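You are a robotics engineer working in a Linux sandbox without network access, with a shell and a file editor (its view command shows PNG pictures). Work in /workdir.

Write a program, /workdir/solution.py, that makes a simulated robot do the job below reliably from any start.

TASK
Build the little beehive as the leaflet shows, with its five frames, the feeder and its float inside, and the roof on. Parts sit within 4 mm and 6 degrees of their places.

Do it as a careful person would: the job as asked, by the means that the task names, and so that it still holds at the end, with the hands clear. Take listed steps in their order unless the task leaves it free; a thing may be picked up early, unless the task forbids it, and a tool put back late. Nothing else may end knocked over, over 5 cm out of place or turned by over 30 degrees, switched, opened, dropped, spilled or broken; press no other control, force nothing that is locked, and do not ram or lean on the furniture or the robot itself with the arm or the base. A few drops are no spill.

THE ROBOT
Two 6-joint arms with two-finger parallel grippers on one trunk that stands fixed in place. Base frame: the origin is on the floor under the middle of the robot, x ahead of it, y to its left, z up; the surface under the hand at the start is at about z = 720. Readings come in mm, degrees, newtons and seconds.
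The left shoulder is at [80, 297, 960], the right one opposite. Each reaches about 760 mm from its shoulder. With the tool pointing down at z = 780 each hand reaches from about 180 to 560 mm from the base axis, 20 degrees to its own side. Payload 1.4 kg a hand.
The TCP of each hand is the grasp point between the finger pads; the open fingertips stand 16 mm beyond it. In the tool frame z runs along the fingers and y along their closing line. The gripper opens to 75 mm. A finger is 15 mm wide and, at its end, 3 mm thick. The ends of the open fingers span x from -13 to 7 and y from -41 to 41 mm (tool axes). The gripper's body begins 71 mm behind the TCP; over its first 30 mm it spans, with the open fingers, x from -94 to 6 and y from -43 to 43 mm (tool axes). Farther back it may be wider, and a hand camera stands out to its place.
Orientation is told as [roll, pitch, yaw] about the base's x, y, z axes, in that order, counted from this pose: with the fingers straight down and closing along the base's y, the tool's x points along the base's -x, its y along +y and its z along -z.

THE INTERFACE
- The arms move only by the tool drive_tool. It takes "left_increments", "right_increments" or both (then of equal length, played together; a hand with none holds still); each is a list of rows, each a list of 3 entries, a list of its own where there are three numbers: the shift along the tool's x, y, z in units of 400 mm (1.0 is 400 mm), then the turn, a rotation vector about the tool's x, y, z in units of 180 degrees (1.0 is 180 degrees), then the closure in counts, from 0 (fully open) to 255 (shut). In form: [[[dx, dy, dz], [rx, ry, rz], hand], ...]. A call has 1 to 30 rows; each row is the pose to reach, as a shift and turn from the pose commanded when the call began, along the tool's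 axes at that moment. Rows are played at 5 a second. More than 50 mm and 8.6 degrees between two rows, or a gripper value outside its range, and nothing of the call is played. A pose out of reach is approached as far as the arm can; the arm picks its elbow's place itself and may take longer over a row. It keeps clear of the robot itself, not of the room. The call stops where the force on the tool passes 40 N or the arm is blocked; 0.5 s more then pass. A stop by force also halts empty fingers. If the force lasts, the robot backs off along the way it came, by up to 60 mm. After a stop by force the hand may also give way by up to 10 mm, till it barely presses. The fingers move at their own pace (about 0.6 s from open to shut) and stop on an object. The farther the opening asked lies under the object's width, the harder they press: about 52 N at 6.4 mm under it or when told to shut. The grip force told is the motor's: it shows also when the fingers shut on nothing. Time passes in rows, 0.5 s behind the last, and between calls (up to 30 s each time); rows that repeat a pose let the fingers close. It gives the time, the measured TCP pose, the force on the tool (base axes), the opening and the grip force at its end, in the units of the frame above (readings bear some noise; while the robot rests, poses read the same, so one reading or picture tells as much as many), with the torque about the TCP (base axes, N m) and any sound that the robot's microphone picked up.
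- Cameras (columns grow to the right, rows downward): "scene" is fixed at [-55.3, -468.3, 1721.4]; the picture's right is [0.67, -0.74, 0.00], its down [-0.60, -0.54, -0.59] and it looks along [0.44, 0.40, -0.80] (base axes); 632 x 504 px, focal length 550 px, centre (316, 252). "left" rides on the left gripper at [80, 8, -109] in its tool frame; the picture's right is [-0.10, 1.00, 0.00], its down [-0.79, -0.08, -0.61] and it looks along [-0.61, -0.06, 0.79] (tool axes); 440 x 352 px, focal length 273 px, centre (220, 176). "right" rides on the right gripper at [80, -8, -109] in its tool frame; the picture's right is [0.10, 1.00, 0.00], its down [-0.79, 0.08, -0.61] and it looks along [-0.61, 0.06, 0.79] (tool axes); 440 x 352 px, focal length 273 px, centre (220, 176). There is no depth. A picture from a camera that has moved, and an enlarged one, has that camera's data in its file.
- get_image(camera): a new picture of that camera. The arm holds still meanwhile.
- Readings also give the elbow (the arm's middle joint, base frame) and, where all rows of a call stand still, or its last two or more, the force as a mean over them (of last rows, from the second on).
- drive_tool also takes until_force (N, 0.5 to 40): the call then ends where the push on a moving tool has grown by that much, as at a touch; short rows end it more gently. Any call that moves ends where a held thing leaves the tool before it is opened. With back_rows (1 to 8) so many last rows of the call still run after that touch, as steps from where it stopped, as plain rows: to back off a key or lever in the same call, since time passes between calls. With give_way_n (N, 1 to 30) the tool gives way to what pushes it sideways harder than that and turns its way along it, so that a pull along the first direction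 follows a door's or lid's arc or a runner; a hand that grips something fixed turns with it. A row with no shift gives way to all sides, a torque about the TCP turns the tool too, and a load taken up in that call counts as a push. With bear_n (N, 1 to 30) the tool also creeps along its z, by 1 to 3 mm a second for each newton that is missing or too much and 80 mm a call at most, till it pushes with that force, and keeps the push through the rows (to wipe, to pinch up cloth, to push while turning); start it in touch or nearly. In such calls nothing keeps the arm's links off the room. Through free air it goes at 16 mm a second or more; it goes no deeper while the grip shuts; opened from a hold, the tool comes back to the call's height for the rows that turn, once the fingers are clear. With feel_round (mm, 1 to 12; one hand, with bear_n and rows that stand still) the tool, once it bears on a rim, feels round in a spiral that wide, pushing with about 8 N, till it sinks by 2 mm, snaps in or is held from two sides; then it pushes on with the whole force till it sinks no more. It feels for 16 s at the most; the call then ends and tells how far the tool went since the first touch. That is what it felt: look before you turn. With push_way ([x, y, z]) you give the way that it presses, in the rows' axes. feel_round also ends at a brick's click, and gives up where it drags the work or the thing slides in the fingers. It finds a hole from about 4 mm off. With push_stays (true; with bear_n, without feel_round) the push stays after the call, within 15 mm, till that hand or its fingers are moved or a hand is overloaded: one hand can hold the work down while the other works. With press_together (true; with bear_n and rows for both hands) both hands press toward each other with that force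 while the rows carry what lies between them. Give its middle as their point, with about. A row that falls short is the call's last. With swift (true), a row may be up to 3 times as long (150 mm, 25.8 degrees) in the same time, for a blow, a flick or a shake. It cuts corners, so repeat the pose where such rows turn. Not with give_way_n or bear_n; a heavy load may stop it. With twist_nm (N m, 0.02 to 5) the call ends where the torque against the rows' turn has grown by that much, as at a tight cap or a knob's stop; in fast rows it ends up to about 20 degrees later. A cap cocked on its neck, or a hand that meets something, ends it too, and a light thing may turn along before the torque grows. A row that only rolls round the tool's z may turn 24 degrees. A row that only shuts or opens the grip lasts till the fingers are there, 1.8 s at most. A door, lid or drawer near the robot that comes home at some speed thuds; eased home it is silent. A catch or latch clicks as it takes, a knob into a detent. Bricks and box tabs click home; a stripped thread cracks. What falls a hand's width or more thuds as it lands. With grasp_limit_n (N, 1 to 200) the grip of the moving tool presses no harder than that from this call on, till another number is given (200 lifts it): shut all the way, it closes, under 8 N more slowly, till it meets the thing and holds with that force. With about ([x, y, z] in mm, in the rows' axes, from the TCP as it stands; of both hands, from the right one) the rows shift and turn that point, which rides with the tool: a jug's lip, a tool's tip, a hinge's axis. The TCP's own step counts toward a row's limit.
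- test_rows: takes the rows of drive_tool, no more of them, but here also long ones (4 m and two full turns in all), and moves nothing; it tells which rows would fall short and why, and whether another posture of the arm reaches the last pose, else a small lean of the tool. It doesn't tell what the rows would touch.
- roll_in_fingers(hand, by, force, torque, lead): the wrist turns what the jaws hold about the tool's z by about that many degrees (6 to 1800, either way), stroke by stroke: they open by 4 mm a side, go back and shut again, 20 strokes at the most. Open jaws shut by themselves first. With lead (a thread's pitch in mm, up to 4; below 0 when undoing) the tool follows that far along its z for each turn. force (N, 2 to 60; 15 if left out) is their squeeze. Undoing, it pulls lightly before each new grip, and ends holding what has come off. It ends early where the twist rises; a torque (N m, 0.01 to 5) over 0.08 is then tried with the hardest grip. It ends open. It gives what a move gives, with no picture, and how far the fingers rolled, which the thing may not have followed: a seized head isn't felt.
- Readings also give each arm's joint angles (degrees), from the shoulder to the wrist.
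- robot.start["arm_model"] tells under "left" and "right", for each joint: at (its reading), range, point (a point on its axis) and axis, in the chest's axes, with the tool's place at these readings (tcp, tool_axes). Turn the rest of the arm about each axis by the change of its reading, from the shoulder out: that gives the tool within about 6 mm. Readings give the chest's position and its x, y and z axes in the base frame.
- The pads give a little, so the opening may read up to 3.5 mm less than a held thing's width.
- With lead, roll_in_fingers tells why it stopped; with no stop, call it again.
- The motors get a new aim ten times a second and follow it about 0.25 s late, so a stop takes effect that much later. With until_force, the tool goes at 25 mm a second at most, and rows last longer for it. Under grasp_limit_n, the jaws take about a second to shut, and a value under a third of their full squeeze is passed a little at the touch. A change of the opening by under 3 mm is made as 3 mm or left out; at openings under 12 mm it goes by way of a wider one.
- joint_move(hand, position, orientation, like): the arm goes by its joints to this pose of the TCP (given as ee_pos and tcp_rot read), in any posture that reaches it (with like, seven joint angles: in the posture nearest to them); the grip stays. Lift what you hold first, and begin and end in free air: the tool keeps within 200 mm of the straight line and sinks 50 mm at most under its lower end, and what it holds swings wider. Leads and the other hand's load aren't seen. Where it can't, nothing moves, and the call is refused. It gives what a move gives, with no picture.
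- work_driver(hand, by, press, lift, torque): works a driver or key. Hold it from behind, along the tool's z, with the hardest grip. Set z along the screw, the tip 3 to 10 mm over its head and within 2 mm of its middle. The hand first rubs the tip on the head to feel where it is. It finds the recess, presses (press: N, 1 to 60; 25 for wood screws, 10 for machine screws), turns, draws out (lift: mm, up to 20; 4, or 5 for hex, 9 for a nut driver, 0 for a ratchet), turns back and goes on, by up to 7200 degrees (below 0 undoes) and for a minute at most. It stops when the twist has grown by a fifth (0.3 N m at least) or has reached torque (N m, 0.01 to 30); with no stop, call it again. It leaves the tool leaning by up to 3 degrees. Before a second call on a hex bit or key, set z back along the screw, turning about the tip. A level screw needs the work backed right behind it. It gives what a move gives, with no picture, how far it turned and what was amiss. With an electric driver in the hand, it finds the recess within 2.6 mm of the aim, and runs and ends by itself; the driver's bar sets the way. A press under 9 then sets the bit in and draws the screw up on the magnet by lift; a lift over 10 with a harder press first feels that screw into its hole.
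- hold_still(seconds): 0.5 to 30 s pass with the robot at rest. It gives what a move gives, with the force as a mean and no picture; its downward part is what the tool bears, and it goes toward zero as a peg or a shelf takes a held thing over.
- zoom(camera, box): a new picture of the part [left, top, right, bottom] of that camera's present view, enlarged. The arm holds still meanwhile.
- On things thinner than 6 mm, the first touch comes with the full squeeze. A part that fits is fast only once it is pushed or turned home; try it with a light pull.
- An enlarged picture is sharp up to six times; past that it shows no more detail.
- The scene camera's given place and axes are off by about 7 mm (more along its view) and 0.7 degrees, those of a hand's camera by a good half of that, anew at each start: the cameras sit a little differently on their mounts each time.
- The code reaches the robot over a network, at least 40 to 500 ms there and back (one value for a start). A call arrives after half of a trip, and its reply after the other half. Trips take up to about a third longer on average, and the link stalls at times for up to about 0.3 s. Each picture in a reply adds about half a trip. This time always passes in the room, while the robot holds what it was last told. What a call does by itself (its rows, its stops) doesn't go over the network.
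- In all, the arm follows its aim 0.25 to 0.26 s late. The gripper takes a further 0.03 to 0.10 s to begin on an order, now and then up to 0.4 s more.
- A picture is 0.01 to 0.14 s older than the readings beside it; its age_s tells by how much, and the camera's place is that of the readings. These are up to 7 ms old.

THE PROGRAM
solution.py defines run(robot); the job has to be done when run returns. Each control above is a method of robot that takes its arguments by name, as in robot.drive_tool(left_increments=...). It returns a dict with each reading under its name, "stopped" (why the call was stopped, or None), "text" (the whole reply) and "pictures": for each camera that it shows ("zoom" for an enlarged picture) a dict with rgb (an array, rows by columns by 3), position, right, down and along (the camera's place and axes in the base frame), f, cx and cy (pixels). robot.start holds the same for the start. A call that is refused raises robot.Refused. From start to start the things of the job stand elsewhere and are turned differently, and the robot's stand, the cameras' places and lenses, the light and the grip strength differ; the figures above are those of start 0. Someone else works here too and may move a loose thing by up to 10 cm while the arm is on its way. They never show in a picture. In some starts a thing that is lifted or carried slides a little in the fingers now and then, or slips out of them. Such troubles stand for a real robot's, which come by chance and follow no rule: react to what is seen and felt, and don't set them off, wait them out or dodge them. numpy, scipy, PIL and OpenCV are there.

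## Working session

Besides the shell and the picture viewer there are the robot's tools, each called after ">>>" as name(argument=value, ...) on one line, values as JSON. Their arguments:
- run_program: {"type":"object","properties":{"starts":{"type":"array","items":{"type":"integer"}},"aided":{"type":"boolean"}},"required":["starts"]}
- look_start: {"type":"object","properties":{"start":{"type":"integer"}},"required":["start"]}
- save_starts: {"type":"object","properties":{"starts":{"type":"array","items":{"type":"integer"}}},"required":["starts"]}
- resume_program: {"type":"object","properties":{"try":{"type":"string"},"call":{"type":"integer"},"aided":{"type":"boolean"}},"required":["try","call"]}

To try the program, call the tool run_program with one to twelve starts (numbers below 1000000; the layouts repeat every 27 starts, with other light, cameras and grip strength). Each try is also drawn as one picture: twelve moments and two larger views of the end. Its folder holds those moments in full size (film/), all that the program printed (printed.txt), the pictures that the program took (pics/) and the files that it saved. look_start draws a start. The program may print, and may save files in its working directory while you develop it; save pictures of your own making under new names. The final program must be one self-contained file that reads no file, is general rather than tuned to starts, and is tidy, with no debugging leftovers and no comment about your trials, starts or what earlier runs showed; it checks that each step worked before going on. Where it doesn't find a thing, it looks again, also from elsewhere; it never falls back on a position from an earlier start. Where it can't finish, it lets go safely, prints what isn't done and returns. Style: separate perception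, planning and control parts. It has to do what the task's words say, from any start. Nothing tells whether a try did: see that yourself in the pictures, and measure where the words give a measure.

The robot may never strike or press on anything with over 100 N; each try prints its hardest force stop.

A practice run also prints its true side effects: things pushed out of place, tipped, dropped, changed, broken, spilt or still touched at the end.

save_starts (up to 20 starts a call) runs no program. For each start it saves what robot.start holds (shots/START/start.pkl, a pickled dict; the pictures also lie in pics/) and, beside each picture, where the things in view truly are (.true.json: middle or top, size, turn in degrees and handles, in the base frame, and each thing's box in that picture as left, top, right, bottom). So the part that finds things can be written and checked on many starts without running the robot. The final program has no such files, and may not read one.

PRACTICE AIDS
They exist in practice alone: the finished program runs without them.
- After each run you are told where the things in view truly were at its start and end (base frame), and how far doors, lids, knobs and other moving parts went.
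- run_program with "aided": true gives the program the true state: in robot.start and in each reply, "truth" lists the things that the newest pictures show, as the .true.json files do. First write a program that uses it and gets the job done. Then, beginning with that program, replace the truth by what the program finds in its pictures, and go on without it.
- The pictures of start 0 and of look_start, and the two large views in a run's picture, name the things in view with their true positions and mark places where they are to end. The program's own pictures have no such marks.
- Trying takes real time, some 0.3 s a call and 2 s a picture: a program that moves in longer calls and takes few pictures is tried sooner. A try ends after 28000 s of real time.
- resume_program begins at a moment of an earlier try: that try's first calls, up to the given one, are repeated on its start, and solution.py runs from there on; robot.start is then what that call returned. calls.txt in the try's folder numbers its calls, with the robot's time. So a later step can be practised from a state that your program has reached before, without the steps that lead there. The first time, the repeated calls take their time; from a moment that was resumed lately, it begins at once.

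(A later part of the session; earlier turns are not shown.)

```bash
cd /workdir; cat src/m7_steps.py
```

```text
from m6_plan import *

# ======================================================================================
# Planning 2: the leaflet's steps, and which hand takes a part how
# ======================================================================================


class Grips:
    """Ways to hold a thing, as tool poses in its axes, each with a cost in degrees of slack.

    With a skew the open hand comes in rolled and turned by that much, and the thing yields as the fingers shut.
    With slant the hand comes and leaves along its fingers, else from straight above.
    A spot marks the middle of the fingertips; with shallow, their lowest corner.
    """

    def __init__(self, width, opening, spots, offsets=(0,), yaws=(0, 180), leans=(-20, -10, 0, 8, 16, 24, 32, 40),
                 rolls=(0,), turns=(0,), slant=False, shallow=False):
        self.width, self.opening, self.shut, self.slant = width, opening, width - 1.4, slant
        self.held, self.open, self.costs = [], [], []
        for spot, offset, yaw, lean, roll, twist in itertools.product(spots, offsets, yaws, leans, rolls, turns):
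            place = spot @ shift(offset, 0, shallow * 6.5 * abs(np.sin(lean * DEG))) @ turn("z", yaw)
            tool = turn("y", -lean) @ DOWN @ shift(0, 0, -16)
            self.held.append(place @ tool)
            self.open.append(place @ turn("z", twist) @ turn("x", roll) @ tool)
            self.costs.append(0.06 * abs(offset) + 0.05 * abs(lean) + 0.4 * abs(roll) + 0.2 * abs(twist))
        self.held, self.open, self.costs = np.array(self.held), np.array(self.open), np.array(self.costs)

    def back(self, tool, distance):
        return tool @ shift(0, 0, -distance) if self.slant else lifted(tool, distance)


class Step:
    """A part, its place in the hive's axes, and its way in.

    The part comes down from stroke above its entry, where it is let go. Rims are the heights above the entry
    at which it meets a narrow opening, each with how exactly it must stand there; guides are the parts that make up
    that opening, and leeway (along the hive's x and y) is how much of their offset the part can make up for.
    Loose marks the hive's axes along which the guides can creep. A part that ends farther from its place than within is set in again.
    """

    def __init__(self, name, grips, place, stroke, rims, guides=(), leeway=(0, 0), entry=None, spins=(0, 180), within=3.3, loose=(0, 0, 0)):
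        self.name, self.grips, self.place, self.stroke, self.rims = name, grips, place, stroke, rims
        self.guides, self.leeway, self.loose = guides, np.array(leeway), np.array(loose)
        self.entry, self.spins, self.within = place if entry is None else entry, turn("z", spins), within

    def fitting(self):
        """For each spin and grip: whether the hand has room in the hive as built so far."""
        built = [(SHAPES["floor"], np.eye(4))] + [(SHAPES[KIND[step.name]], step.place) for step in STEPS[:STEPS.index(self)]]
        hand = hand_points(self.grips.shut)
        return np.array([[clearance(moved(self.entry @ spin @ tool, hand), built, 2) > -0.8 for tool in self.grips.held] for spin in self.spins])


def leaflet():
    across, back = turn("z", 90), turn("z", 180)
    end_wall = Grips(10, 28, [shift(0, 0, 95)], (0, -20, 20))
    long_wall = Grips(10, 28, [shift(0, 0, 96)], (0, -25, 25, -50, 50))
    steps = [Step(f"end wall {k + 1}", end_wall, shift(x, 0, FLOOR_TOP) @ across, 125, [(WALL_HEIGHT, 1)])
             for k, x in enumerate((END_WALL_X, -END_WALL_X))]
    steps += [Step("back wall", long_wall, shift(0, LONG_WALL_Y, FLOOR_TOP), 125, [(WALL_HEIGHT, 1)], spins=[0], within=2.0),
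              Step("front wall", long_wall, shift(0, -LONG_WALL_Y, FLOOR_TOP) @ back, 125, [(WALL_HEIGHT, 1)], spins=[0], within=2.0)]
    # There is no room for a finger between block and wall, so the block goes in leaning and rights itself.
    steps += [Step("entrance block", Grips(12, 32, [shift(0, 0, 21)], (0, -15, 15), leans=range(-32, 33, 8)), shift(0, -88.4, FLOOR_TOP),
                   25, [(6, 0.6)], entry=shift(0, -87.2, 26.8) @ turn("x", 26))]
    # A finger has hardly room between runner and wall, so the runner is let go just above its seat.
    runner, drop = Grips(3.8, 20, [shift(0, 0, 24)], (0, -30, 30), leans=(-16, -8, 0, 8, 16, 24, 32)), 2.5
    for k, (wall, y) in enumerate((("back wall", LONG_WALL_Y - SLOT_Y), ("front wall", SLOT_Y - LONG_WALL_Y))):
        place = shift(0, y, FLOOR_TOP + SLOT_BOTTOM)
        steps += [Step(f"runner {k + 1}", runner, place, 45, [(LEDGE_TOP - SLOT_BOTTOM - drop, 1)], [wall], (0.3, 0), lifted(place, drop))]
    hung = FLOOR_TOP + SLOT_BOTTOM + NOTCH_BOTTOM - LUG_BOTTOM
    hanging = {"stroke": 114, "rims": [(FLOOR_TOP + LEDGE_TOP - hung, 2), (10, 1)],
               "guides": ["runner 1", "runner 2"], "leeway": (0.3, 0), "loose": (1, 0, 0)}
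    frame = Grips(14, 26, [shift(0, 0, 83)], (0, -15, 15))
    steps += [Step(f"frame {k + 1}", frame, shift(30 * k - 75, 0, hung) @ across, **hanging) for k in range(5)]
    steps += [Step("feeder", Grips(22, 34, [shift(0, 0, 80)], (0, -15, 15)), shift(75, 0, hung) @ across, **hanging)]
    # The fingers don't fit into the feeder, so the float is let go with its foot just inside the mouth.
    stick = Grips(12, 32, [shift(0, 0, 6.5)], (0, -20, 20), leans=range(-32, 33, 8), shallow=True)
    steps += [Step("float", stick, shift(75, 0, hung + 4.6) @ across, 28, [], ["feeder"], (0.5, 2), shift(75, 0, hung + 90.6) @ across)]
    battens = [shift(x, 0, 16) @ across for x in (-50, 50)]
    steps += [Step("crown board", Grips(13.6, 34, battens, (0, -20, 20, -40, 40)), shift(0, 0, POST_TOP - 5), 20, [(5, 1)], within=2.2),
              Step("cork", Grips(34, 50, [shift(0, 0, 15.5)], yaws=range(0, 360, 30), leans=range(-24, 33, 8)), shift(0, 0, POST_TOP - 4.2),
                   40, [(10, 1)], ["crown board"], spins=range(0, 360, 90), within=2.8, loose=(1, 1, 0)),
              Step("roof", Grips(18, 38, [shift(0, 0, 54)]), shift(0, 0, 112.5), 52, [(23, 1.5)], ["crown board"])]
    return steps


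STEPS = leaflet()
STEP = {step.name: step for step in STEPS}
ORDER = STEPS[:-3] + STEPS[7:]  # what hangs in the hive is checked again before the crown board covers it
HOVER, LEAST_SLACK = 40.0, 2.0
SWAY = 45.0  # the hand needs room this far along a leaning part's axis, at the same height, to push the part upright

# Where the shut fingertips stand beside a runner's teeth, and the gap that they leave to them.
BESIDE_RUNNER, RUNNER_GAP = Grips(0, 0, [shift(0, y, 24) for y in (-10, 10)], (0, -30, 30), leans=range(-16, 33, 8)), 4.0

# Grips that need only bring a part to a better spot on the bench.
ROUGH_GRIPS = {
    "entrance block": Grips(12, 38, [shift(0, 0, 16)], (0, -28, 28), leans=range(-30, 31, 15),
                            rolls=(0, -12, 12, -24, 24), turns=(0, -25, 25), slant=True),
    "float": Grips(12, 34, [shift(0, 0, 6.5)], (0, -20, 20, -38, 38), leans=range(-30, 31, 15),
                   rolls=(0, -10, 10, -18, 18), turns=(0, -25, 25), slant=True),
    "cork": Grips(34, 48, [shift(0, 0, 14)], yaws=range(0, 360, 15), leans=range(-32, 41, 8), rolls=(0, -10, 10), slant=True),
    "crown board": Grips(13.6, 30, [shift(x, 0, z) @ turn("z", 90) for x in (-50, 50) for z in (17, 21)], (0, -45, 45), leans=(0, 20, 35),
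                         rolls=(0, -13, 13, -26, 26), turns=(0, -15, 15)),
    "roof": Grips(18, 38, [shift(0, 0, z) for z in (55, 59)], leans=(0, 20, 35), rolls=(0, -10, 10, -20, 20), turns=(0, -15, 15)),
}


def turning_grips(width, x, z, roll, yaws=(0, 180), turns=(0, -25, 25)):
    """Grips near the edge of a toppled part that stays on top; the hand leans one way to take it, the other way to set it down."""
    return Grips(width, width + 22, [shift(x, 0, z)], yaws=yaws, leans=range(-55, 56, 5), rolls=(0, -roll, roll), turns=turns,
                 slant=True, shallow=True)


TURNING_GRIPS = {
    SHAPES["cork leaning"]: turning_grips(34, 0, 12.5, 12),
    SHAPES["cork on its side"]: turning_grips(34, 3.5, 11, 12),
    SHAPES["cork upside down"]: turning_grips(24, 0, 15, 8, range(0, 360, 30), [0]),
    SHAPES["entrance block on end"]: turning_grips(12, 2, 58, 12),
    SHAPES["entrance block upside down"]: turning_grips(12, 22, 13, 20),
    SHAPES["entrance block on its side"]: turning_grips(30, 24, 4.5, 6),
}


def slack_over(arm, tools, rise):
    """The slack that an arm has both at these tool poses and so far above them."""
    return np.minimum(arm.slack(tools), arm.slack(lifted(tools, rise)))


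def slack_at(arm, entries, grasps, stroke, up=UP):
    """The slack that an arm has both at a part's entry and at the start of its stroke, which runs along this axis of the part."""
    return np.minimum(arm.slack(entries @ grasps), arm.slack(entries @ shift(*stroke * up) @ grasps))


def ease(slack):
    """How easy a move is; slack beyond a dozen degrees adds little."""
    return np.minimum(slack, 12 + 0.2 * (slack - 12))


def grasps_at_hand(belief, thing, grips, gone=()):
    """For each hand that reaches the thing as it lies: which of the grips it can take, their slack and their cost."""
    for side, arm in belief.arms.items():
        tools = thing.pose @ grips.open
        slack = np.minimum(arm.slack(tools), arm.slack(grips.back(tools, HOVER)))
        cramped = thing.parent is not None and arm.slack(lifted(tools, thing.shape.bounds[1, 2] + 15)) < LEAST_SLACK
        space = Space(belief, side, grips.opening, ignore=gone).alone()
        ranked = [k for k in np.argsort(grips.costs - ease(slack)) if slack[k] > LEAST_SLACK]
        clear = (k for k in ranked if all(space.room(grips.back(tools[k], distance), 3) > 1.2 for distance in (0, HOVER, HOVER / 2)))
        free = list(itertools.islice(clear, 200))
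        if free:
            yield side, np.array(free), slack[free], (grips.costs + 2.0 * cramped)[free]


class Transfer:
    """A hand, its grip of a part, how it steps aside in lifting, which target it goes to, and the tool's way there."""

    def __init__(self, side, grips, grip, sidestep, target, way):
        self.side, self.grips, self.grip, self.sidestep, self.target, self.way = side, grips, grip, sidestep, target, way
        self.open, self.held = grips.open[grip], grips.held[grip]


def sidestep_for(belief, thing):
    """The least shift that takes a part, raised a little, out from under the platform."""
    skin = moved(lifted(thing.pose, 10), SKIN[thing.shape])
    others = [(other.shape, other.pose) for other in belief.known() if other is not thing]
    for far, bearing in itertools.product((0, 20, 40, 60, 85), (0, 45, -45, 90, -90)):
        offset = far * np.array([np.cos(bearing * DEG), np.sin(bearing * DEG), 0])
        if clearance(skin + offset + [0, 0, 90], TRUNK, 12) > 10 and (not far or clearance(skin + offset, others, 8) > 6):
            return shift(*offset)
    return np.eye(4)


def way_off(tool):
    """How the opened fingers are drawn off a part."""
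    back = tool @ shift(0, 0, -10)
    return back, lifted(back, HOVER - 10)


def has_room(belief, side, thing, grips, goal, sway):
    """Whether the hand fits where it lets a part go, if only just in the hive, and can leave."""
    tight = Space(belief, side, grips.shut, ignore=belief.family(thing)).alone()
    wide = Space(belief, side, grips.opening, ignore=belief.family(thing) + belief.family(belief.things["floor"])).alone()
    return all(tight.room(tool, 3) > -1.3 and all(wide.room(T, 6) > 4 for T in (lifted(tool, 5), *way_off(tool)))
               for tool in [goal] + [shift(*sway) @ goal] * bool(np.abs(sway).max() > 5))


def plan_transfer(belief, thing, grips, targets, target_costs, stroke, failed, suits=lambda target: True, up=UP):
    """The easiest way to bring a thing down onto one of these poses (base frame) that suits, unlike the failed ways; or None."""
    options = []
    for side, free, slack, costs in grasps_at_hand(belief, thing, grips):
        for plan in failed:
            costs = costs + [6.0 * (plan.side == side and gap(plan.open, grips.open[grip])[1] < 13) for grip in free]
        both = np.minimum(slack, slack_at(belief.arms[side], targets[:, None], grips.held[free], stroke, up))
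        merit = np.where(both > LEAST_SLACK, ease(both) - costs - target_costs[:, None], -np.inf)
        options += [(merit[target, k], side, free[k], target) for target in range(len(targets))
                    for k in np.argsort(-merit[target])[:max(3, 200 // len(targets))] if merit[target, k] > -np.inf]
    sidestep = sidestep_for(belief, thing)
    for _, side, grip, target in sorted(options, key=lambda option: -option[0])[:500]:
        start, goal = thing.pose @ grips.open[grip], targets[target] @ grips.held[grip]
        raised, hover = sidestep @ grips.back(start, HOVER), targets[target] @ shift(*stroke * up) @ grips.held[grip]
        sway = SWAY * targets[target, :2, :3] @ up
        if belief.arms[side].slack(raised) > 0 and has_room(belief, side, thing, grips, goal, sway) and suits(target):
            way = Space(belief, side, grips.width, thing, grips.held[grip]).alone().route(raised, hover)
            if way is not None:
                return Transfer(side, grips, grip, sidestep, target, [start, raised] + way + [goal])
    return None
```

```bash
cd /workdir; cat src/m8_site.py
```

```text
from m7_steps import *

# ======================================================================================
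# Planning 3: where the hive should stand. No one site suits both arms for every step,
# so the hive is slid on the bench when the steps to come are easier elsewhere.
# ======================================================================================

OUTLINE = np.array([T[:2, 3] for a, b in itertools.pairwise(
    [(-117, 87), (117, 87), (117, -87), (70, -87), (70, -125), (-70, -125), (-70, -87), (-117, -87), (-117, 87)])
    for T in between(shift(*a), shift(*b), 10, 1)])
HAND_CORNERS = np.array([(x, y, z) for x, half, z in ((-94, 44, -62), (9, 44, -62), (-94, 44, -105), (9, 44, -105),
                                                       (-150, 36, -130), (-150, 36, -200), (102, 24, -103))
                         for y in (-half, half)], float)


def ground_distance(points, thing):
    """Distance on the table from points to a thing's outline, below zero inside."""
    T, (low, high) = thing.pose, thing.shape.bounds[:, :2]
    local = (points - T[:2, 3]) @ T[:2, :2]
    x, y = np.moveaxis(np.maximum(low - local, local - high), -1, 0)
    return np.hypot(np.maximum(x, 0), np.maximum(y, 0)) + np.minimum(np.maximum(x, y), 0)


def bench_limits(belief):
    """Least and greatest x at which something may stand."""
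    x = belief.things["runner rack"].pose[0, 3]
    return max(PLATFORM_FRONT + 10, x + BENCH_FRONT), x + BACKDROP.low[0, 0]


def room_to_ends(belief, outlines):
    """How far outlines stay from the bench's nearer end."""
    y = outlines[..., 1] - belief.things["runner rack"].pose[1, 3]
    return np.minimum(y - BENCH_ENDS[0], BENCH_ENDS[1] - y).min(-1)


def bystanders(belief, but):
    return [thing for thing in belief.known() if thing.parent is None and thing is not but and thing.shape is not PLATFORM]


class Sites:
    """A grid of poses to which the hive could be slid; the first is where it stands.

    Shunned gives, for each part, the sites at which no way was found for it.
    """

    MARGIN, MOVE_COST, LATER_MOVE_COST, ASIDE_COST = 6.0, 0.7, 2.5, 0.8

    def __init__(self, belief, shunned):
        self.belief, self.shunned = belief, shunned
        floor = belief.things["floor"]
        near, far = bench_limits(belief)
        x, y = floor.pose[:2, 3]
        xs = np.arange(min(np.ceil((near + 60 - x) / 15), 0), max((far - 80 - x) / 15, 0) + 0.1)
        cells = np.array(sorted(itertools.product(xs, range(-32, 33), range(36)), key=any), int)
        poses = on_table(x + 15 * cells[:, 0], y + 10 * cells[:, 1], yaw_of(floor.pose) + 10 * cells[:, 2])
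        large = [thing for thing in bystanders(belief, floor) if thing.name not in SMALL]
        roomy = np.min([ground_distance(poses[:, :2, 3], thing) for thing in large], axis=0) > 80
        cells, poses = cells[roomy], poses[roomy]
        outlines = OUTLINE @ poses[:, :2, :2].transpose(0, 2, 1) + poses[:, None, :2, 3]
        rooms = [ground_distance(outlines, thing).min(1) for thing in large]
        rooms += [outlines[..., 0].min(1) - max(PLATFORM_FRONT + 10, near - 30), far - outlines[..., 0].max(1), room_to_ends(belief, outlines)]
        free = np.all([room >= min(self.MARGIN, room[0]) for room in rooms], axis=0)
        self.cells, self.poses, self.room = cells[free], poses[free], np.min(rooms, axis=0)[free]
        self.small = {thing: ground_distance(outlines[free], thing).min(1) for thing in bystanders(belief, floor) if thing.name in SMALL}

    def _ways(self, staying):
        """Cost of the way to each site past these small things, and each site's forerunner on it."""
        index = {cell: k for k, cell in enumerate(map(tuple, self.cells))
                 if all(self.small[thing][k] >= min(10, self.small[thing][0]) for thing in staying)}
        moves = [move for move in itertools.product((-1, 0, 1), repeat=3) if move > (0, 0, 0)]
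        links = [(k, index[cell], np.linalg.norm([15 * dx, 10 * dy, 20 * da])) for (x, y, a), k in index.items()
                 for dx, dy, da in moves for cell in [(x + dx, y + dy, (a + da) % 36)] if cell in index]
        a, b, length = np.array(links + [(0, 0, 0)]).T
        a, b = a.astype(int), b.astype(int)
        tightness = 1 + (np.maximum(22 - np.min([self.room] + [self.small[thing] for thing in staying], axis=0), 0) / 10) ** 2
        graph = sparse.coo_matrix((length * (tightness[a] + tightness[b]) / 2000, (a, b)), (len(self.cells),) * 2)
        return csgraph.dijkstra(graph, directed=False, indices=0, return_predecessors=True)

    def _leaves_room(self, thing, grips, chosen):
        """For each site and each of the chosen grips: whether the hand gets at the thing past the hive."""
        hand, room = hand_points(grips.opening)[::7], np.ones((len(self.poses), len(chosen)), bool)
        for k, tool in enumerate(thing.pose @ grips.open[chosen]):
            points = np.r_[moved(tool, hand), moved(grips.back(tool, HOVER), hand)]
            points = points[points[:, 2] < TABLE + POST_TOP + (35 if thing.name in ("cork", "roof") else 12), :2]
            near = np.linalg.norm(self.poses[:, :2, 3] - tool[:2, 3], axis=1) < 310
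            local = np.abs((points - self.poses[near, None, :2, 3]) @ self.poses[near, :2, :2])
            room[near, k] = ((local[..., 0] > 125) | (local[..., 1] > 95)).all(1)
        return room

    def _ease_of_placing(self, step, side, chosen):
        """For each site and each of the chosen grips: the slack at the part's entry, with the best spin."""
        obstacles = surroundings(self.belief) + TRUNK[:1]
        if step.name == "entrance block":
            obstacles += [(thing.shape, thing.pose) for thing in self.belief.known() if thing.line[-1].name == "frame rack"]
        best = np.full((len(self.poses), len(chosen)), -np.inf)
        for spin, fitting in zip(step.spins, step.fitting):
            entries, grasps = (self.poses @ step.entry @ spin)[:, None], step.grips.held[chosen]
            slack = np.where(fitting[chosen], slack_at(self.belief.arms[side], entries, grasps, step.stroke), -np.inf)
            site, grip = np.nonzero(slack > np.maximum(best, 0))
            goals = entries[site, 0] @ grasps[grip]
            corners = HAND_CORNERS @ goals[:, :3, :3].transpose(0, 2, 1) + goals[:, None, :3, 3]
            corners[..., :2] += SWAY * entries[site, :, :2, 2]
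            for shape, T in obstacles:
                local = moved(inv(T), corners)
                near = np.nonzero(((local > shape.bounds[0] - 12) & (local < shape.bounds[1] + 12)).all(2).any(1))[0]
                hit = near[((local[near, :, None] > shape.low - 12) & (local[near, :, None] < shape.high + 12)).all(3).any((1, 2))]
                slack[site[hit], grip[hit]] = -np.inf
            best = np.maximum(best, slack)
        return best

    def _strains(self, step, gone):
        """How awkward a step is at each site (0 if easy, about 1 if just possible): as its part lies, and if it is set aside now."""
        belief, thing, grips = self.belief, self.belief.things[step.name], step.grips
        direct, aside, fetchable = np.zeros((3, len(self.poses)))
        for side, free, slack, costs in grasps_at_hand(belief, thing, grips, gone):
            kept = np.argsort(costs - ease(slack))[:50]
            eases = ease(np.minimum(slack[kept], self._ease_of_placing(step, side, free[kept]))) - 0.5 * costs[kept]
            direct = np.maximum(direct, np.where(self._leaves_room(thing, grips, free[kept]), eases, 0).max(1))
        if thing.name in SMALL or (thing.name in ROUGH_GRIPS and direct.max() < 3):
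            rough = ROUGH_GRIPS[thing.name]
            for side, free, _, _ in grasps_at_hand(belief, thing, rough, gone):
                plain = np.argsort(grips.costs)[:36]
                aside = np.maximum(aside, (ease(self._ease_of_placing(step, side, plain)) - 0.5 * grips.costs[plain]).max(1))
                fetchable += self._leaves_room(thing, rough, free[::1 + len(free) // 60]).any(1)
        wanted = min(10.0, max(direct.max(), aside.max()))
        direct, aside = (np.where(best > min(3.0, 0.7 * wanted), (np.maximum(wanted - best, 0) / 7) ** 2, 50.0) for best in (direct, aside))
        shunned = np.zeros(len(self.poses), bool)
        for k, site in enumerate(self.shunned[step.name]):
            shunned |= np.linalg.norm((self.poses - site)[:, :2] @ [[90, 0], [0, 0], [0, 0], [0, 1]], axis=(1, 2)) < 30 + 15 * k
        at_hand = thing in self.small and not shunned[0] and any(grasps_at_hand(belief, thing, ROUGH_GRIPS[thing.name]))
        return np.minimum(direct, aside + self.ASIDE_COST + 50 * (fetchable == 0)) + 50 * shunned, aside + 50 * (not at_hand)

    def choose(self, steps):
        """The poses along which to slide the hive before these steps, and the small things to set aside first."""
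        things = [self.belief.things[step.name] for step in steps]
        hive = self.belief.family(self.belief.things["floor"])
        strains = [self._strains(step, hive + things[:k]) for k, step in enumerate(steps)]
        plans = []
        for aside in itertools.chain(*(itertools.combinations(self.small, count) for count in range(len(self.small) + 1))):
            cost, forerunner = self._ways([thing for thing in self.small if thing not in aside])
            later = np.zeros(len(self.poses))
            for thing, strain in zip(things[::-1], strains[::-1]):
                here = strain[thing in aside] + later
                later = np.minimum(here, (here + 0.5 * cost).min() + self.LATER_MOVE_COST * (4 if thing.name in ("cork", "roof") else 1))
            cost = cost + here + self.MOVE_COST * (cost > 0) + self.ASIDE_COST * len(aside)
            plans.append((cost.min(), cost.argmin(), forerunner, aside))
        _, site, forerunner, aside = min(plans, key=lambda plan: plan[0])
        path = [site]
        while path[0]:
            path.insert(0, forerunner[path[0]])
        return self.poses[path], aside


def plan_slide(belief, path):
    """The hand, the part that it grips, its grips and the grasp (hive axes) that go farthest along the path, and how far."""
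    floor = belief.things["floor"]
    family = belief.family(floor)
    posts = [shift(x * END_WALL_X, y * LONG_WALL_Y, POST_TOP - 26) for x in (-1, 1) for y in (-1, 1)]
    handles = [(floor, Grips(21.6, 44, posts, yaws=range(0, 360, 90), leans=(-10, 0, 10, 20, 30)))]
    handles += [(thing, Grips(10, 22, [shift(0, 0, 99)], (0, -30, 30))) for thing in family if "wall" in thing.name]
    handles += [(thing, STEP[thing.name].grips) for thing in family if thing.name == "crown board"]
    options = []
    for (thing, grips), (side, arm) in itertools.product(handles, belief.arms.items()):
        grasps = inv(floor.pose) @ thing.pose @ grips.held
        slack = np.minimum.accumulate(slack_over(arm, path[:, None] @ grasps, HOVER))
        for grasp, cost, left in zip(grasps, grips.costs, slack.T):
            reach = int((left > 4).sum())
            if reach > 1:
                cost += 12 * (thing.name in ("back wall", "front wall", "crown board"))  # these would shift in their seats
                options.append((3 * reach + ease(left[reach - 1]) - cost, side, thing, grips, grasp, reach))
    for _, side, thing, grips, grasp, reach in sorted(options, key=lambda option: -option[0]):
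        if Space(belief, side, grips.opening).alone().room(floor.pose @ grasp, 3) > 1.5:
            space = Space(belief, side, grips.opening, ignore=family).alone()
            if all(space.room(T @ grasp, 12) > 10 for T in path[1:reach]):
                return side, thing, grips, grasp, reach
    return None


def free_spots(belief, thing, path, yaws):
    """Poses on the bench for a part, clear of the hive's path, and for each the merit of its room and its nearness."""
    near, far = bench_limits(belief)
    x, y, yaw = (g.ravel() for g in np.meshgrid(np.arange(near + 40, far, 25), np.arange(-800, 801, 25), yaws))
    poses = on_table(x, y, yaw + yaw_of(thing.pose))
    outline = SKIN[thing.shape][::7, :2] @ poses[:, :2, :2].transpose(0, 2, 1) + poses[:, None, :2, 3]
    others = [other for other in bystanders(belief, thing) if other.name != "floor"]
    room = np.min([ground_distance(outline, other).min(1) for other in others] + [room_to_ends(belief, outline)], axis=0)
    off_path = np.linalg.norm(poses[:, None, :2, 3] - path[:, :2, 3], axis=2) - np.linalg.norm(OUTLINE, axis=1).max() - thing.shape.bounds[1, 0]
    free = (room > 20) & (off_path.min(1) > 15) & (outline[..., 0].min(1) > near + 20) & (outline[..., 0].max(1) < far + 60)
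    way = np.linalg.norm(poses[:, :2, 3] - thing.pose[:2, 3], axis=1)
    merit = (np.minimum(room, 120) + np.minimum(off_path[:, -1], 110) + np.minimum(far - x, 140)) / 150 + np.minimum(x, 290) / 100
    return poses[free], (merit - way / 700 - 0.3 * (way < 40))[free]


def spots_aside(belief, step, path):
    """Free poses on the bench for a step's part, the best first, their costs, and whether one arm reaches both spot and place."""
    grips, (poses, roomy) = step.grips, free_spots(belief, belief.things[step.name], path, np.arange(0, 180, 45))
    merit, handy = np.zeros(len(poses)), np.zeros(len(poses), bool)
    for arm in belief.arms.values():
        placing = np.where(step.fitting, slack_at(arm, (path[-1] @ step.entry @ step.spins)[:, None], grips.held, step.stroke), 0).max(0)
        picking = slack_over(arm, poses[:, None] @ grips.held, HOVER)
        merit = np.maximum(merit, ease(np.minimum(picking, np.maximum(placing, 3))).max(1) / 12 + 0.5 * (picking > 8).mean(1))
        handy |= (np.minimum(picking, placing) > 6).any(1)
    costs = -25 * (roomy + merit + 0.6 * handy)
    best = np.argsort(costs)[:600]
    return poses[best], costs[best], handy[best]


def plan_turn(belief, thing, failed):
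    """A transfer that tips a toppled part back to its former shape, or else lays it where that can be done; or None.

    With it come the shape that the part then has, that shape's pose in the part's present axes, and its pose on the bench.
    """
    shape, T, grips, lying = thing.shape.former, thing.shape.axes, TURNING_GRIPS[thing.shape], thing.local
    spots, merits = free_spots(belief, thing, belief.things["floor"].pose[None], np.arange(0, 360, 30))
    halfway = np.unique(grips.held[np.abs(grips.held[:, 0, 2] + np.sqrt(0.5 - T[2, 2] / 2)) < 0.05], axis=0)
    taking, setting = (np.max([slack_at(arm, poses[:, None], halfway, HOVER, up).max(1) for arm in belief.arms.values()], axis=0)
                       for poses, up in ((spots, UP), (spots @ inv(T), T[:3, 2])))
    best = np.argsort(-merits - ease(setting) / 12)[:1200]

    def turn_from(local):
        thing.local = local
        plan = plan_transfer(belief, thing, grips, spots[best] @ inv(T), -8 * merits[best], HOVER, failed, up=T[:3, 2])
        thing.local = lying
        return plan

    plan = turn_from(lying)
    if plan is not None:
        return plan, shape, T, spots[best[plan.target]]
    handy = np.argsort(-merits - ease(taking) / 8)[:600]
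    suits = functools.cache(lambda k: turn_from(spots[handy[k]]) is not None)
    plan = plan_transfer(belief, thing, grips, spots[handy], -8 * merits[handy] - ease(taking[handy]), HOVER, failed, suits)
    return plan and (plan, thing.shape, np.eye(4), spots[handy[plan.target]])
```

```bash
cd /workdir; cat src/mc_build.py
```

```text
from mb_handle import *

# ======================================================================================
# Control 4: the job
# ======================================================================================


class Builder:
    def __init__(self, robot):
        self.belief = Belief(robot.start)
        self.eyes = Eyes(robot, self.belief)
        self.hands = {side: Hand(robot, self.belief, side) for side in SIDES}
        self.scout = Scout(self.belief, self.eyes, self.hands)
        self.handler = Handler(self.belief, self.eyes, self.scout)
        self.things, self.floor = self.belief.things, self.belief.things["floor"]
        self.placed = {}  # for each part in the hive: its place, the way round that it was set in
        self.homes = {}  # for each part taken: its parent and local pose when it last stood outside the hive
        self.failed = []  # the transfers that came to nothing in this step
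        self.shunned = {step.name: [] for step in STEPS}

    # ---- setting a part in

    def target(self, step, pose):
        """Where a pose of the plan (hive axes) truly lies, given how the guides of this step sit in the hive."""
        if not step.guides:
            return self.floor.pose @ pose
        plans = np.array([self.placed[name] for name in step.guides])
        actual = [inv(self.floor.pose) @ self.things[name].pose @ inv(plan) for name, plan in zip(step.guides, plans)]
        if len(actual) == 1:
            guided = actual[0] @ pose
        else:
            lugs = np.array([[pose[0, 3], plan[1, 3], pose[2, 3]] for plan in plans])
            back, front = (moved(T, lug) - lug for T, lug in zip(actual, lugs))
            skew = np.arctan2(front[0] - back[0], lugs[0, 1] - lugs[1, 1]) / DEG
            guided = shift(*(back + front) * (0.5, 0, 0.5)) @ pose @ turn("z", skew)
        return self.floor.pose @ shift(*np.clip((pose - guided)[:2, 3], -step.leeway, step.leeway)) @ guided

    def offset(self, step):
        """How far (mm, degrees) a part is from its place."""
        thing = self.things[step.name]
        if step.name not in self.placed or thing.lost or self.floor not in thing.line:
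            return np.inf, np.inf
        place, middle = self.floor.pose @ self.placed[step.name], shift(*thing.shape.middle)
        if step.name == "cork":
            return gap(place @ middle, thing.pose @ middle)[0], np.arccos(min(thing.pose[2, 2], 1)) / DEG
        distance, angle = gap(place @ middle, thing.pose @ middle)
        return distance, angle - 4 * (KIND[step.name] == "runner")  # a runner that leans is righted before the frames go in

    def unsettle(self, share):
        """The parts in the hive may have shifted by this share of their play, and the long walls with all that hangs between them."""
        parts = [self.things[name] for name in self.placed if self.floor in self.things[name].line]
        for part in parts:
            self.belief.loosen(part, share * spread(*PLAY[KIND[part.name]]))
        sliding = [part for part in parts if KIND[part.name] in ("back wall", "front wall", "frame", "feeder")]
        self.belief.loosen_alike(sliding, share * self.floor.pose[:3, 0])

    def plan(self, step):
        thing = self.things[step.name]
        spins = step.spins
        if self.floor in thing.line:
            spins = np.array([min(spins, key=lambda spin: gap(self.floor.pose @ step.entry @ spin, thing.pose)[1])])
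        plan = plan_transfer(self.belief, thing, step.grips, self.floor.pose @ step.entry @ spins, np.zeros(len(spins)), step.stroke, self.failed)
        return plan, plan and spins[plan.target]

    def take(self, thing, plan, stage=None):
        """Has the other hand make way, and takes a thing as planned."""
        way = plan.way[::max(1, len(plan.way) // 8)] + plan.way[-1:]
        keep_off = [part for tool in way for part in arm_shapes(plan.side, tool, 40) + [(thing.shape, tool @ inv(plan.held))]]
        self.handler.clear_for(plan.side, keep_off, stage)
        if self.floor not in thing.line:
            self.homes[thing] = thing.parent, thing.local
        self.failed.append(plan)
        try:
            self.handler.take(self.hands[plan.side], thing, plan)
        except Missed:
            self.look_again(self.hands[plan.side], thing)
            raise
        if stage is not None and self.handler.watcher is None:
            self.handler.clear_for(plan.side, keep_off, stage)

    def right_block(self, hand):
        """Pushes the top of the leaning block toward the wall with the shut fingertips, so that it drops home."""
        tips = inv(self.floor.pose) @ hand.pose @ shift(0, 0, 16)

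        def at(y, z):
            return self.floor.pose @ shift(-tips[0, 3], y - tips[1, 3], z - tips[2, 3]) @ tips @ shift(0, 0, -16)

        hand.grip(0)
        hand.move((at(-115, 62), hand.SLOW))
        hand.learn(0.7)
        hand.move((at(-115, 60), hand.SLOW), (at(-113, 42), hand.SLOW), (at(-99, 42), hand.CREEP), (at(-108, 44), hand.CREEP),
                  (at(-112, 85), hand.SLOW), jolt=0.1)

    def leans(self, step, cameras, in_doubt):
        """Whether pictures show a runner leaning away from its wall, as far as its slot lets it."""
        runner = self.things[step.name]
        upright = inv(runner.parent.pose) @ self.target(step, self.placed[step.name])
        upright[0, 3] = runner.local[0, 3]
        leaning = upright @ turn("x", 5.5 * np.sign(step.place[1, 3] * self.placed[step.name][1, 1]))
        guesses = [(runner.parent, pose, spread(*PLAY["runner"])) for pose in (upright, leaning)[::-1 if in_doubt else 1]]
        self.eyes.choose([self.eyes.take(camera, surrounds(runner, 35)) for camera in cameras], runner, guesses)
        log("lean", step.name, "%.1f" % gap(upright, runner.local)[1])
        return gap(upright, runner.local)[1] > 2.8

    def right_runner(self, step):
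        """Pushes a leaning runner upright with the shut fingertips."""
        runner, cameras = self.things[step.name], (*SIDES, "scene")
        for attempt in range(3):
            if not self.leans(step, cameras, in_doubt=attempt == 0):
                return
            options = [(cost - ease(slack), side, grip) for side, *free in grasps_at_hand(self.belief, runner, BESIDE_RUNNER)
                       for grip, slack, cost in zip(*free)]
            if not options:
                return
            _, side, grip = min(options)
            hand, tool, cameras = self.hands[side], BESIDE_RUNNER.held[grip], (side, "scene")
            self.handler.clear_for(side, ())
            self.handler.reach(hand, runner, tool, BESIDE_RUNNER)
            pushed = self.target(step, self.placed[step.name]) @ shift(0, -np.sign(tool[1, 3]) * RUNNER_GAP, 0) @ tool
            hand.move((pushed, (1.5, 1.5)), (pushed, hand.CREEP), (lifted(runner.pose @ tool, 3), hand.CREEP), (lifted(pushed, HOVER), hand.SLOW))

    def creep(self, step):
        """How far a step's guides have crept from their places (hive axes)."""
        crept = [(inv(self.floor.pose) @ self.things[name].pose - self.placed[name])[:3, 3] for name in step.guides]
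        return step.loose * np.sum(crept, axis=0) / max(len(crept), 1)

    def centre_guides(self, hand, step, berth):
        """Draws a step's guides back to their places by the held part that sits in them."""
        way = -self.creep(step) / np.linalg.norm(self.creep(step))
        for _ in range(4):
            raised = lifted(berth.entry(), 2.5) @ inv(hand.load.local)
            hand.move((shift(*self.floor.pose[:3, :3] @ (way - self.creep(step))) @ raised, hand.CREEP), jolt=0.1)
            hand.learn(0.7)
            self.unsettle(0.7)
            self.handler.look(hand, berth, 0.1)
            log("crept", self.creep(step), tw(inv(self.floor.pose @ step.place) @ hand.load.pose))
            if way @ self.creep(step) > -0.7:
                break
        self.handler.align(hand, berth, 1, 1.2)
        self.handler.seat(hand, berth)

    def check_place(self, hand, step, released):
        """Looks whether a part has come to rest in its seat, or where it was let go (hive axes)."""
        thing, play = self.things[step.name], spread(*PLAY[KIND[step.name]])
        parent = self.things[step.guides[0]] if len(step.guides) == 1 and step.name != "roof" else self.floor
        seat = self.target(step, self.placed[step.name])
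        seat = seat @ step_within(twist_of(inv(seat) @ self.floor.pose @ released), play)
        self.eyes.loosen(self.floor, 0.1)
        self.unsettle(0.4)
        self.handler.refind(hand, thing, [(parent, inv(parent.pose) @ seat, play), (self.floor, released, spread(2, 3))], step.name == "float")
        log("placed", tw(inv(self.floor.pose @ self.placed[step.name]) @ thing.pose))

    def install(self, step):
        thing = self.things[step.name]
        plan, spin = self.plan(step)
        if plan is None:
            self.shunned[step.name].append(self.floor.pose)
            raise NoWay(f"no way to bring the {step.name} to its place")
        self.unsettle(0.4)
        log("plan", step.name, plan.side, plan.grip)
        hand = self.hands[plan.side]
        berth = Berth(self.floor, lambda: self.target(step, step.entry) @ spin, step.stroke, step.rims, step.entry is step.place)
        moments = [lifted(berth.entry(), rim) for rim, _ in step.rims[:1]] + [berth.entry()]
        self.take(thing, plan, Stage(self.belief, plan.side, thing, plan.held, moments, step.grips.width))
        self.handler.set_down(hand, berth)
        if np.abs(self.creep(step)).max() > 1.4:
            self.centre_guides(hand, step, berth)
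        if KIND[step.name] == "runner":
            self.handler.let_go(hand, self.floor, 11, shift(*-4.5 * np.sign(step.place[1, 3]) * self.floor.pose[:3, 1]))
        else:
            self.handler.let_go(hand, self.floor, 5 if step.name in ("entrance block", "float") else 10)
        self.placed[step.name], released = step.place @ spin, thing.local
        if step.name != "entrance block":
            return self.check_place(hand, step, released)
        for _ in range(3):
            self.right_block(hand)
            self.check_place(hand, step, released)
            if not 4 < self.offset(step)[1] < 35:
                return

    # ---- making room

    def is_easy(self, step, slack=6):
        plan = self.plan(step)[0]
        return plan is not None and self.belief.arms[plan.side].slack(np.array(plan.way[-2:])).min() > slack

    def would_be_easy(self, step, spot, site):
        """Whether a step would be easy with its part lying near this spot and the hive at this site."""
        thing, results = self.things[step.name], []
        before = thing.local, self.floor.local
        for error in (-4, 4):
            thing.local, self.floor.local = spot @ shift(0, error), site
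            results.append(all(results) and self.is_easy(step))
        thing.local, self.floor.local = before
        return all(results)

    def set_aside(self, step, path):
        """Takes a part out of the hive's path, if possible to a spot from which its step will be easy."""
        thing, grips = self.things[step.name], ROUGH_GRIPS[step.name]
        spots, costs, handy = spots_aside(self.belief, step, path)
        suits = functools.cache(lambda k: handy[k] and self.would_be_easy(step, spots[k], path[-1]))
        transfer = functools.partial(plan_transfer, self.belief, thing, grips, spots, costs, HOVER, self.failed)
        plan = transfer(suits) or transfer()
        if plan is None:
            self.shunned[step.name].append(self.floor.pose)
            raise NoWay(f"no way to set the {step.name} aside")
        log("aside", step.name, plan.side, plan.grip, spots[plan.target][:2, 3])
        self.take(thing, plan)
        self.handler.set_on_bench(self.hands[plan.side], spots[plan.target], grips.opening - grips.width)
        self.failed.pop()

    def slide(self, step, path):
        """Slides the hive along a path to a step's site, with a new grip wherever the arm's reach ends."""
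        while len(path) > 1:
            plan = plan_slide(self.belief, path)
            if plan is None:
                self.shunned[step.name].append(path[-1])
                raise NoWay("no way to slide the hive")
            side, handle, grips, grasp, reach = plan
            hand = self.hands[side]
            self.handler.clear_for(side, ())
            self.handler.grasp(hand, handle, inv(handle.pose) @ self.floor.pose @ grasp, grips)
            grasp = inv(self.floor.pose) @ hand.pose
            through = hand.drag([T @ grasp for a, b in itertools.pairwise(path[:reach]) for T in between(a, b, 10, 5.5)])
            self.handler.stand(self.floor, hand.pose @ inv(grasp), 0.6)
            self.unsettle(1.0)
            hand.grip(grips.opening)
            hand.rise(HOVER)
            self.handler.sight(hand, self.floor)
            log("slid", handle.name, tw(inv(path[reach - 1]) @ self.floor.pose))
            if not through:
                raise Jammed("the hive has caught on something")
            path = path[reach - 1:]

    def prepare(self, steps):
        """Moves the hive and small parts as needed for the first of these steps and those after it."""
        if steps[0].name in (STEPS[0].name, "crown board") or not self.is_easy(steps[0]):
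            path, aside = Sites(self.belief, self.shunned).choose(steps)
            log("site", len(path), np.r_[path[-1][:2, 3], yaw_of(path[-1])], [a.name for a in aside])
            for step in steps:
                if self.things[step.name] in aside:
                    self.set_aside(step, path)
            self.slide(steps[0], path)
            for slack in (6, 0):  # one hand may have to pass the part on to the other
                if steps[0].name in ROUGH_GRIPS and not self.is_easy(steps[0], slack):
                    self.set_aside(steps[0], self.floor.pose[None])

    # ---- when something goes wrong

    def look_again(self, hand, thing):
        """Doubts the place of a part that the fingers have missed."""
        hand.rise(HOVER)
        hand.learn(1.0)
        if self.floor in thing.line:
            self.check_place(hand, STEP[thing.name], inv(self.floor.pose) @ thing.pose)
        elif thing.parent is None:
            self.belief.lose(thing, fallen=thing.name in SMALL)

    def stand_up(self, thing):
        """Turns a part that has toppled back upright, a quarter turn at a time at the most."""
        for _ in range(7):
            if not isinstance(thing.shape, Toppled):
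                return
            found = plan_turn(self.belief, thing, self.failed)
            if found is None:
                break
            plan, shape, T, spot = found
            log("turn", thing.name, plan.side, plan.grip, shape.bounds[1].round(), tw(spot))
            self.take(thing, plan)
            self.belief.reframe(thing, shape, T)
            self.homes[thing], thing.fallen = (None, spot), True
            self.handler.set_on_bench(self.hands[plan.side], spot, 22)
            self.failed.pop()
            self.scout.confirm(thing, plan.side)
            if thing.lost:
                self.scout.locate([thing])
        raise NoWay(f"no way to stand the {thing.name} up")

    def put_back(self, hand):
        """Returns the load to its rack, or to where it lay on the bench."""
        rack, local = self.homes[hand.load]
        if rack is None:
            return self.handler.set_on_bench(hand, local, 14)
        slot, depth = shift(0, local[1, 3], RACK_SEAT) @ turn("z", 180 * (local[0, 0] < 0)), rack.shape.bounds[1, 2] - RACK_SEAT
        self.handler.set_down(hand, Berth(rack, lambda: rack.pose @ slot, depth + 16, [(depth, 1)]))
        self.handler.let_go(hand, rack, 10)

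    def find_dropped(self, hand):
        """Looks for the load that has slipped out: in its place or caught above it, back in its rack, or on the bench below."""
        thing, hand.load = hand.load, None
        step, (rack, local) = STEP[thing.name], self.homes[thing]
        self.belief.attach(thing, None)
        hand.rise(20)
        spin = min(step.spins, key=lambda spin: gap(self.floor.pose @ step.place @ spin, thing.pose)[1])
        away = np.linalg.norm((thing.pose - self.floor.pose @ step.place)[:2, 3])
        guesses, dark = [], thing.name == "float" and away < 8
        if away < 130:
            self.placed[step.name] = step.place @ spin
            stops = [step.place] + [lifted(step.entry, rim) for rim, _ in step.rims or [(3, 0)]]
            guesses += [(self.floor, stop @ spin, spread(3, 3)) for stop in stops]
        if rack is not None:
            guesses += [(rack, local @ shift(0, 0, abs(tilt)) @ turn("y", tilt), spread(3, 3)) for tilt in (0, 6, -6)]
        elif thing.name not in SMALL:
            guesses += [(None, on_table(*thing.pose[:2, 3], yaw_of(thing.pose)), self.eyes.NUDGE + self.eyes.LEVEL)]
        if not guesses or isinstance(thing.shape, Toppled):
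            return self.belief.lose(thing, fallen=True)
        self.belief.put(thing, *guesses[0])
        self.handler.refind(hand, thing, guesses, dark)
        log("NOTE refound", thing.name, thing.parent and thing.parent.name, tw(thing.local))

    def recover(self):
        """Leaves both hands empty and clear, and every part found and upright."""
        for hand in self.hands.values():
            if hand.load is None and hand.pose[2, 3] < TABLE + POST_TOP + 20:
                if hand.closure == 255 and hand.opening > 2:
                    hand.grip(hand.opening + 10)
                hand.rise(HOVER)
                hand.learn(1.0)
            if hand.load is not None and not hand.has_dropped:
                with contextlib.suppress(Dropped):
                    self.put_back(hand)
            if hand.load is not None:
                self.find_dropped(hand)
        missing = [self.things[name] for name in LOOSE if self.things[name].lost]
        if missing:
            self.scout.locate(missing)
        for name in SMALL:
            self.stand_up(self.things[name])

    # ---- the steps in their order

    def do(self, step):
        """Sets a part in, again and again if need be, till it is seen to sit in its place."""
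        self.failed, troubled = [], False
        for attempt in range(9):
            try:
                if troubled:
                    self.recover()
                troubled, (distance, angle) = False, self.offset(step)
                if distance < (step.within if attempt < 3 else 3.8) and angle < 4.8:
                    return
                if attempt == 8 or (distance < 6 and self.plan(step)[0] is None):
                    break
                if self.floor not in self.things[step.name].line:
                    self.prepare([later for later in STEPS[STEPS.index(step):] if self.floor not in self.things[later.name].line])
                if step.name == "frame 1":
                    for name in step.guides:
                        self.right_runner(STEP[name])
                self.install(step)
                self.failed.clear()
            except Lost:
                raise
            except Trouble as trouble:
                print(trouble)
                if isinstance(trouble, (Moved, Dropped, Blocked)):
                    del self.failed[-1:]
                self.scout.elbow_room += 20 * isinstance(trouble, Blocked)
                troubled = True
        distance, angle = self.offset(step)
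        if distance > 6 or angle > 9:
            raise Trouble(f"the {step.name} isn't in its place")
        print(f"the {step.name} stays {distance:.1f} mm and {angle:.1f} degrees from its place")

    def build(self):
        self.scout.survey()
        for step in ORDER:
            self.do(step)

    def leave(self):
        """Leaves both hands empty and clear of the work, as far as that can be done."""
        for side, hand in self.hands.items():
            try:
                if hand.load is not None:
                    self.handler.lay_down(hand)
                hand.rise(HOVER)
                self.scout.park(side)
            except Trouble as trouble:
                print(trouble)


def run(robot):
    builder = Builder(robot)
    try:
        builder.build()
        print("the hive is built; mm from their places:", ", ".join(f"{step.name}: {builder.offset(step)[0]:.1f}" for step in STEPS))
    except (Trouble, robot.Refused, np.linalg.LinAlgError) as trouble:
        print(f"giving up, {trouble}; not done:", ", ".join(step.name for step in STEPS if builder.offset(step)[0] > 4))
    builder.leave()
```

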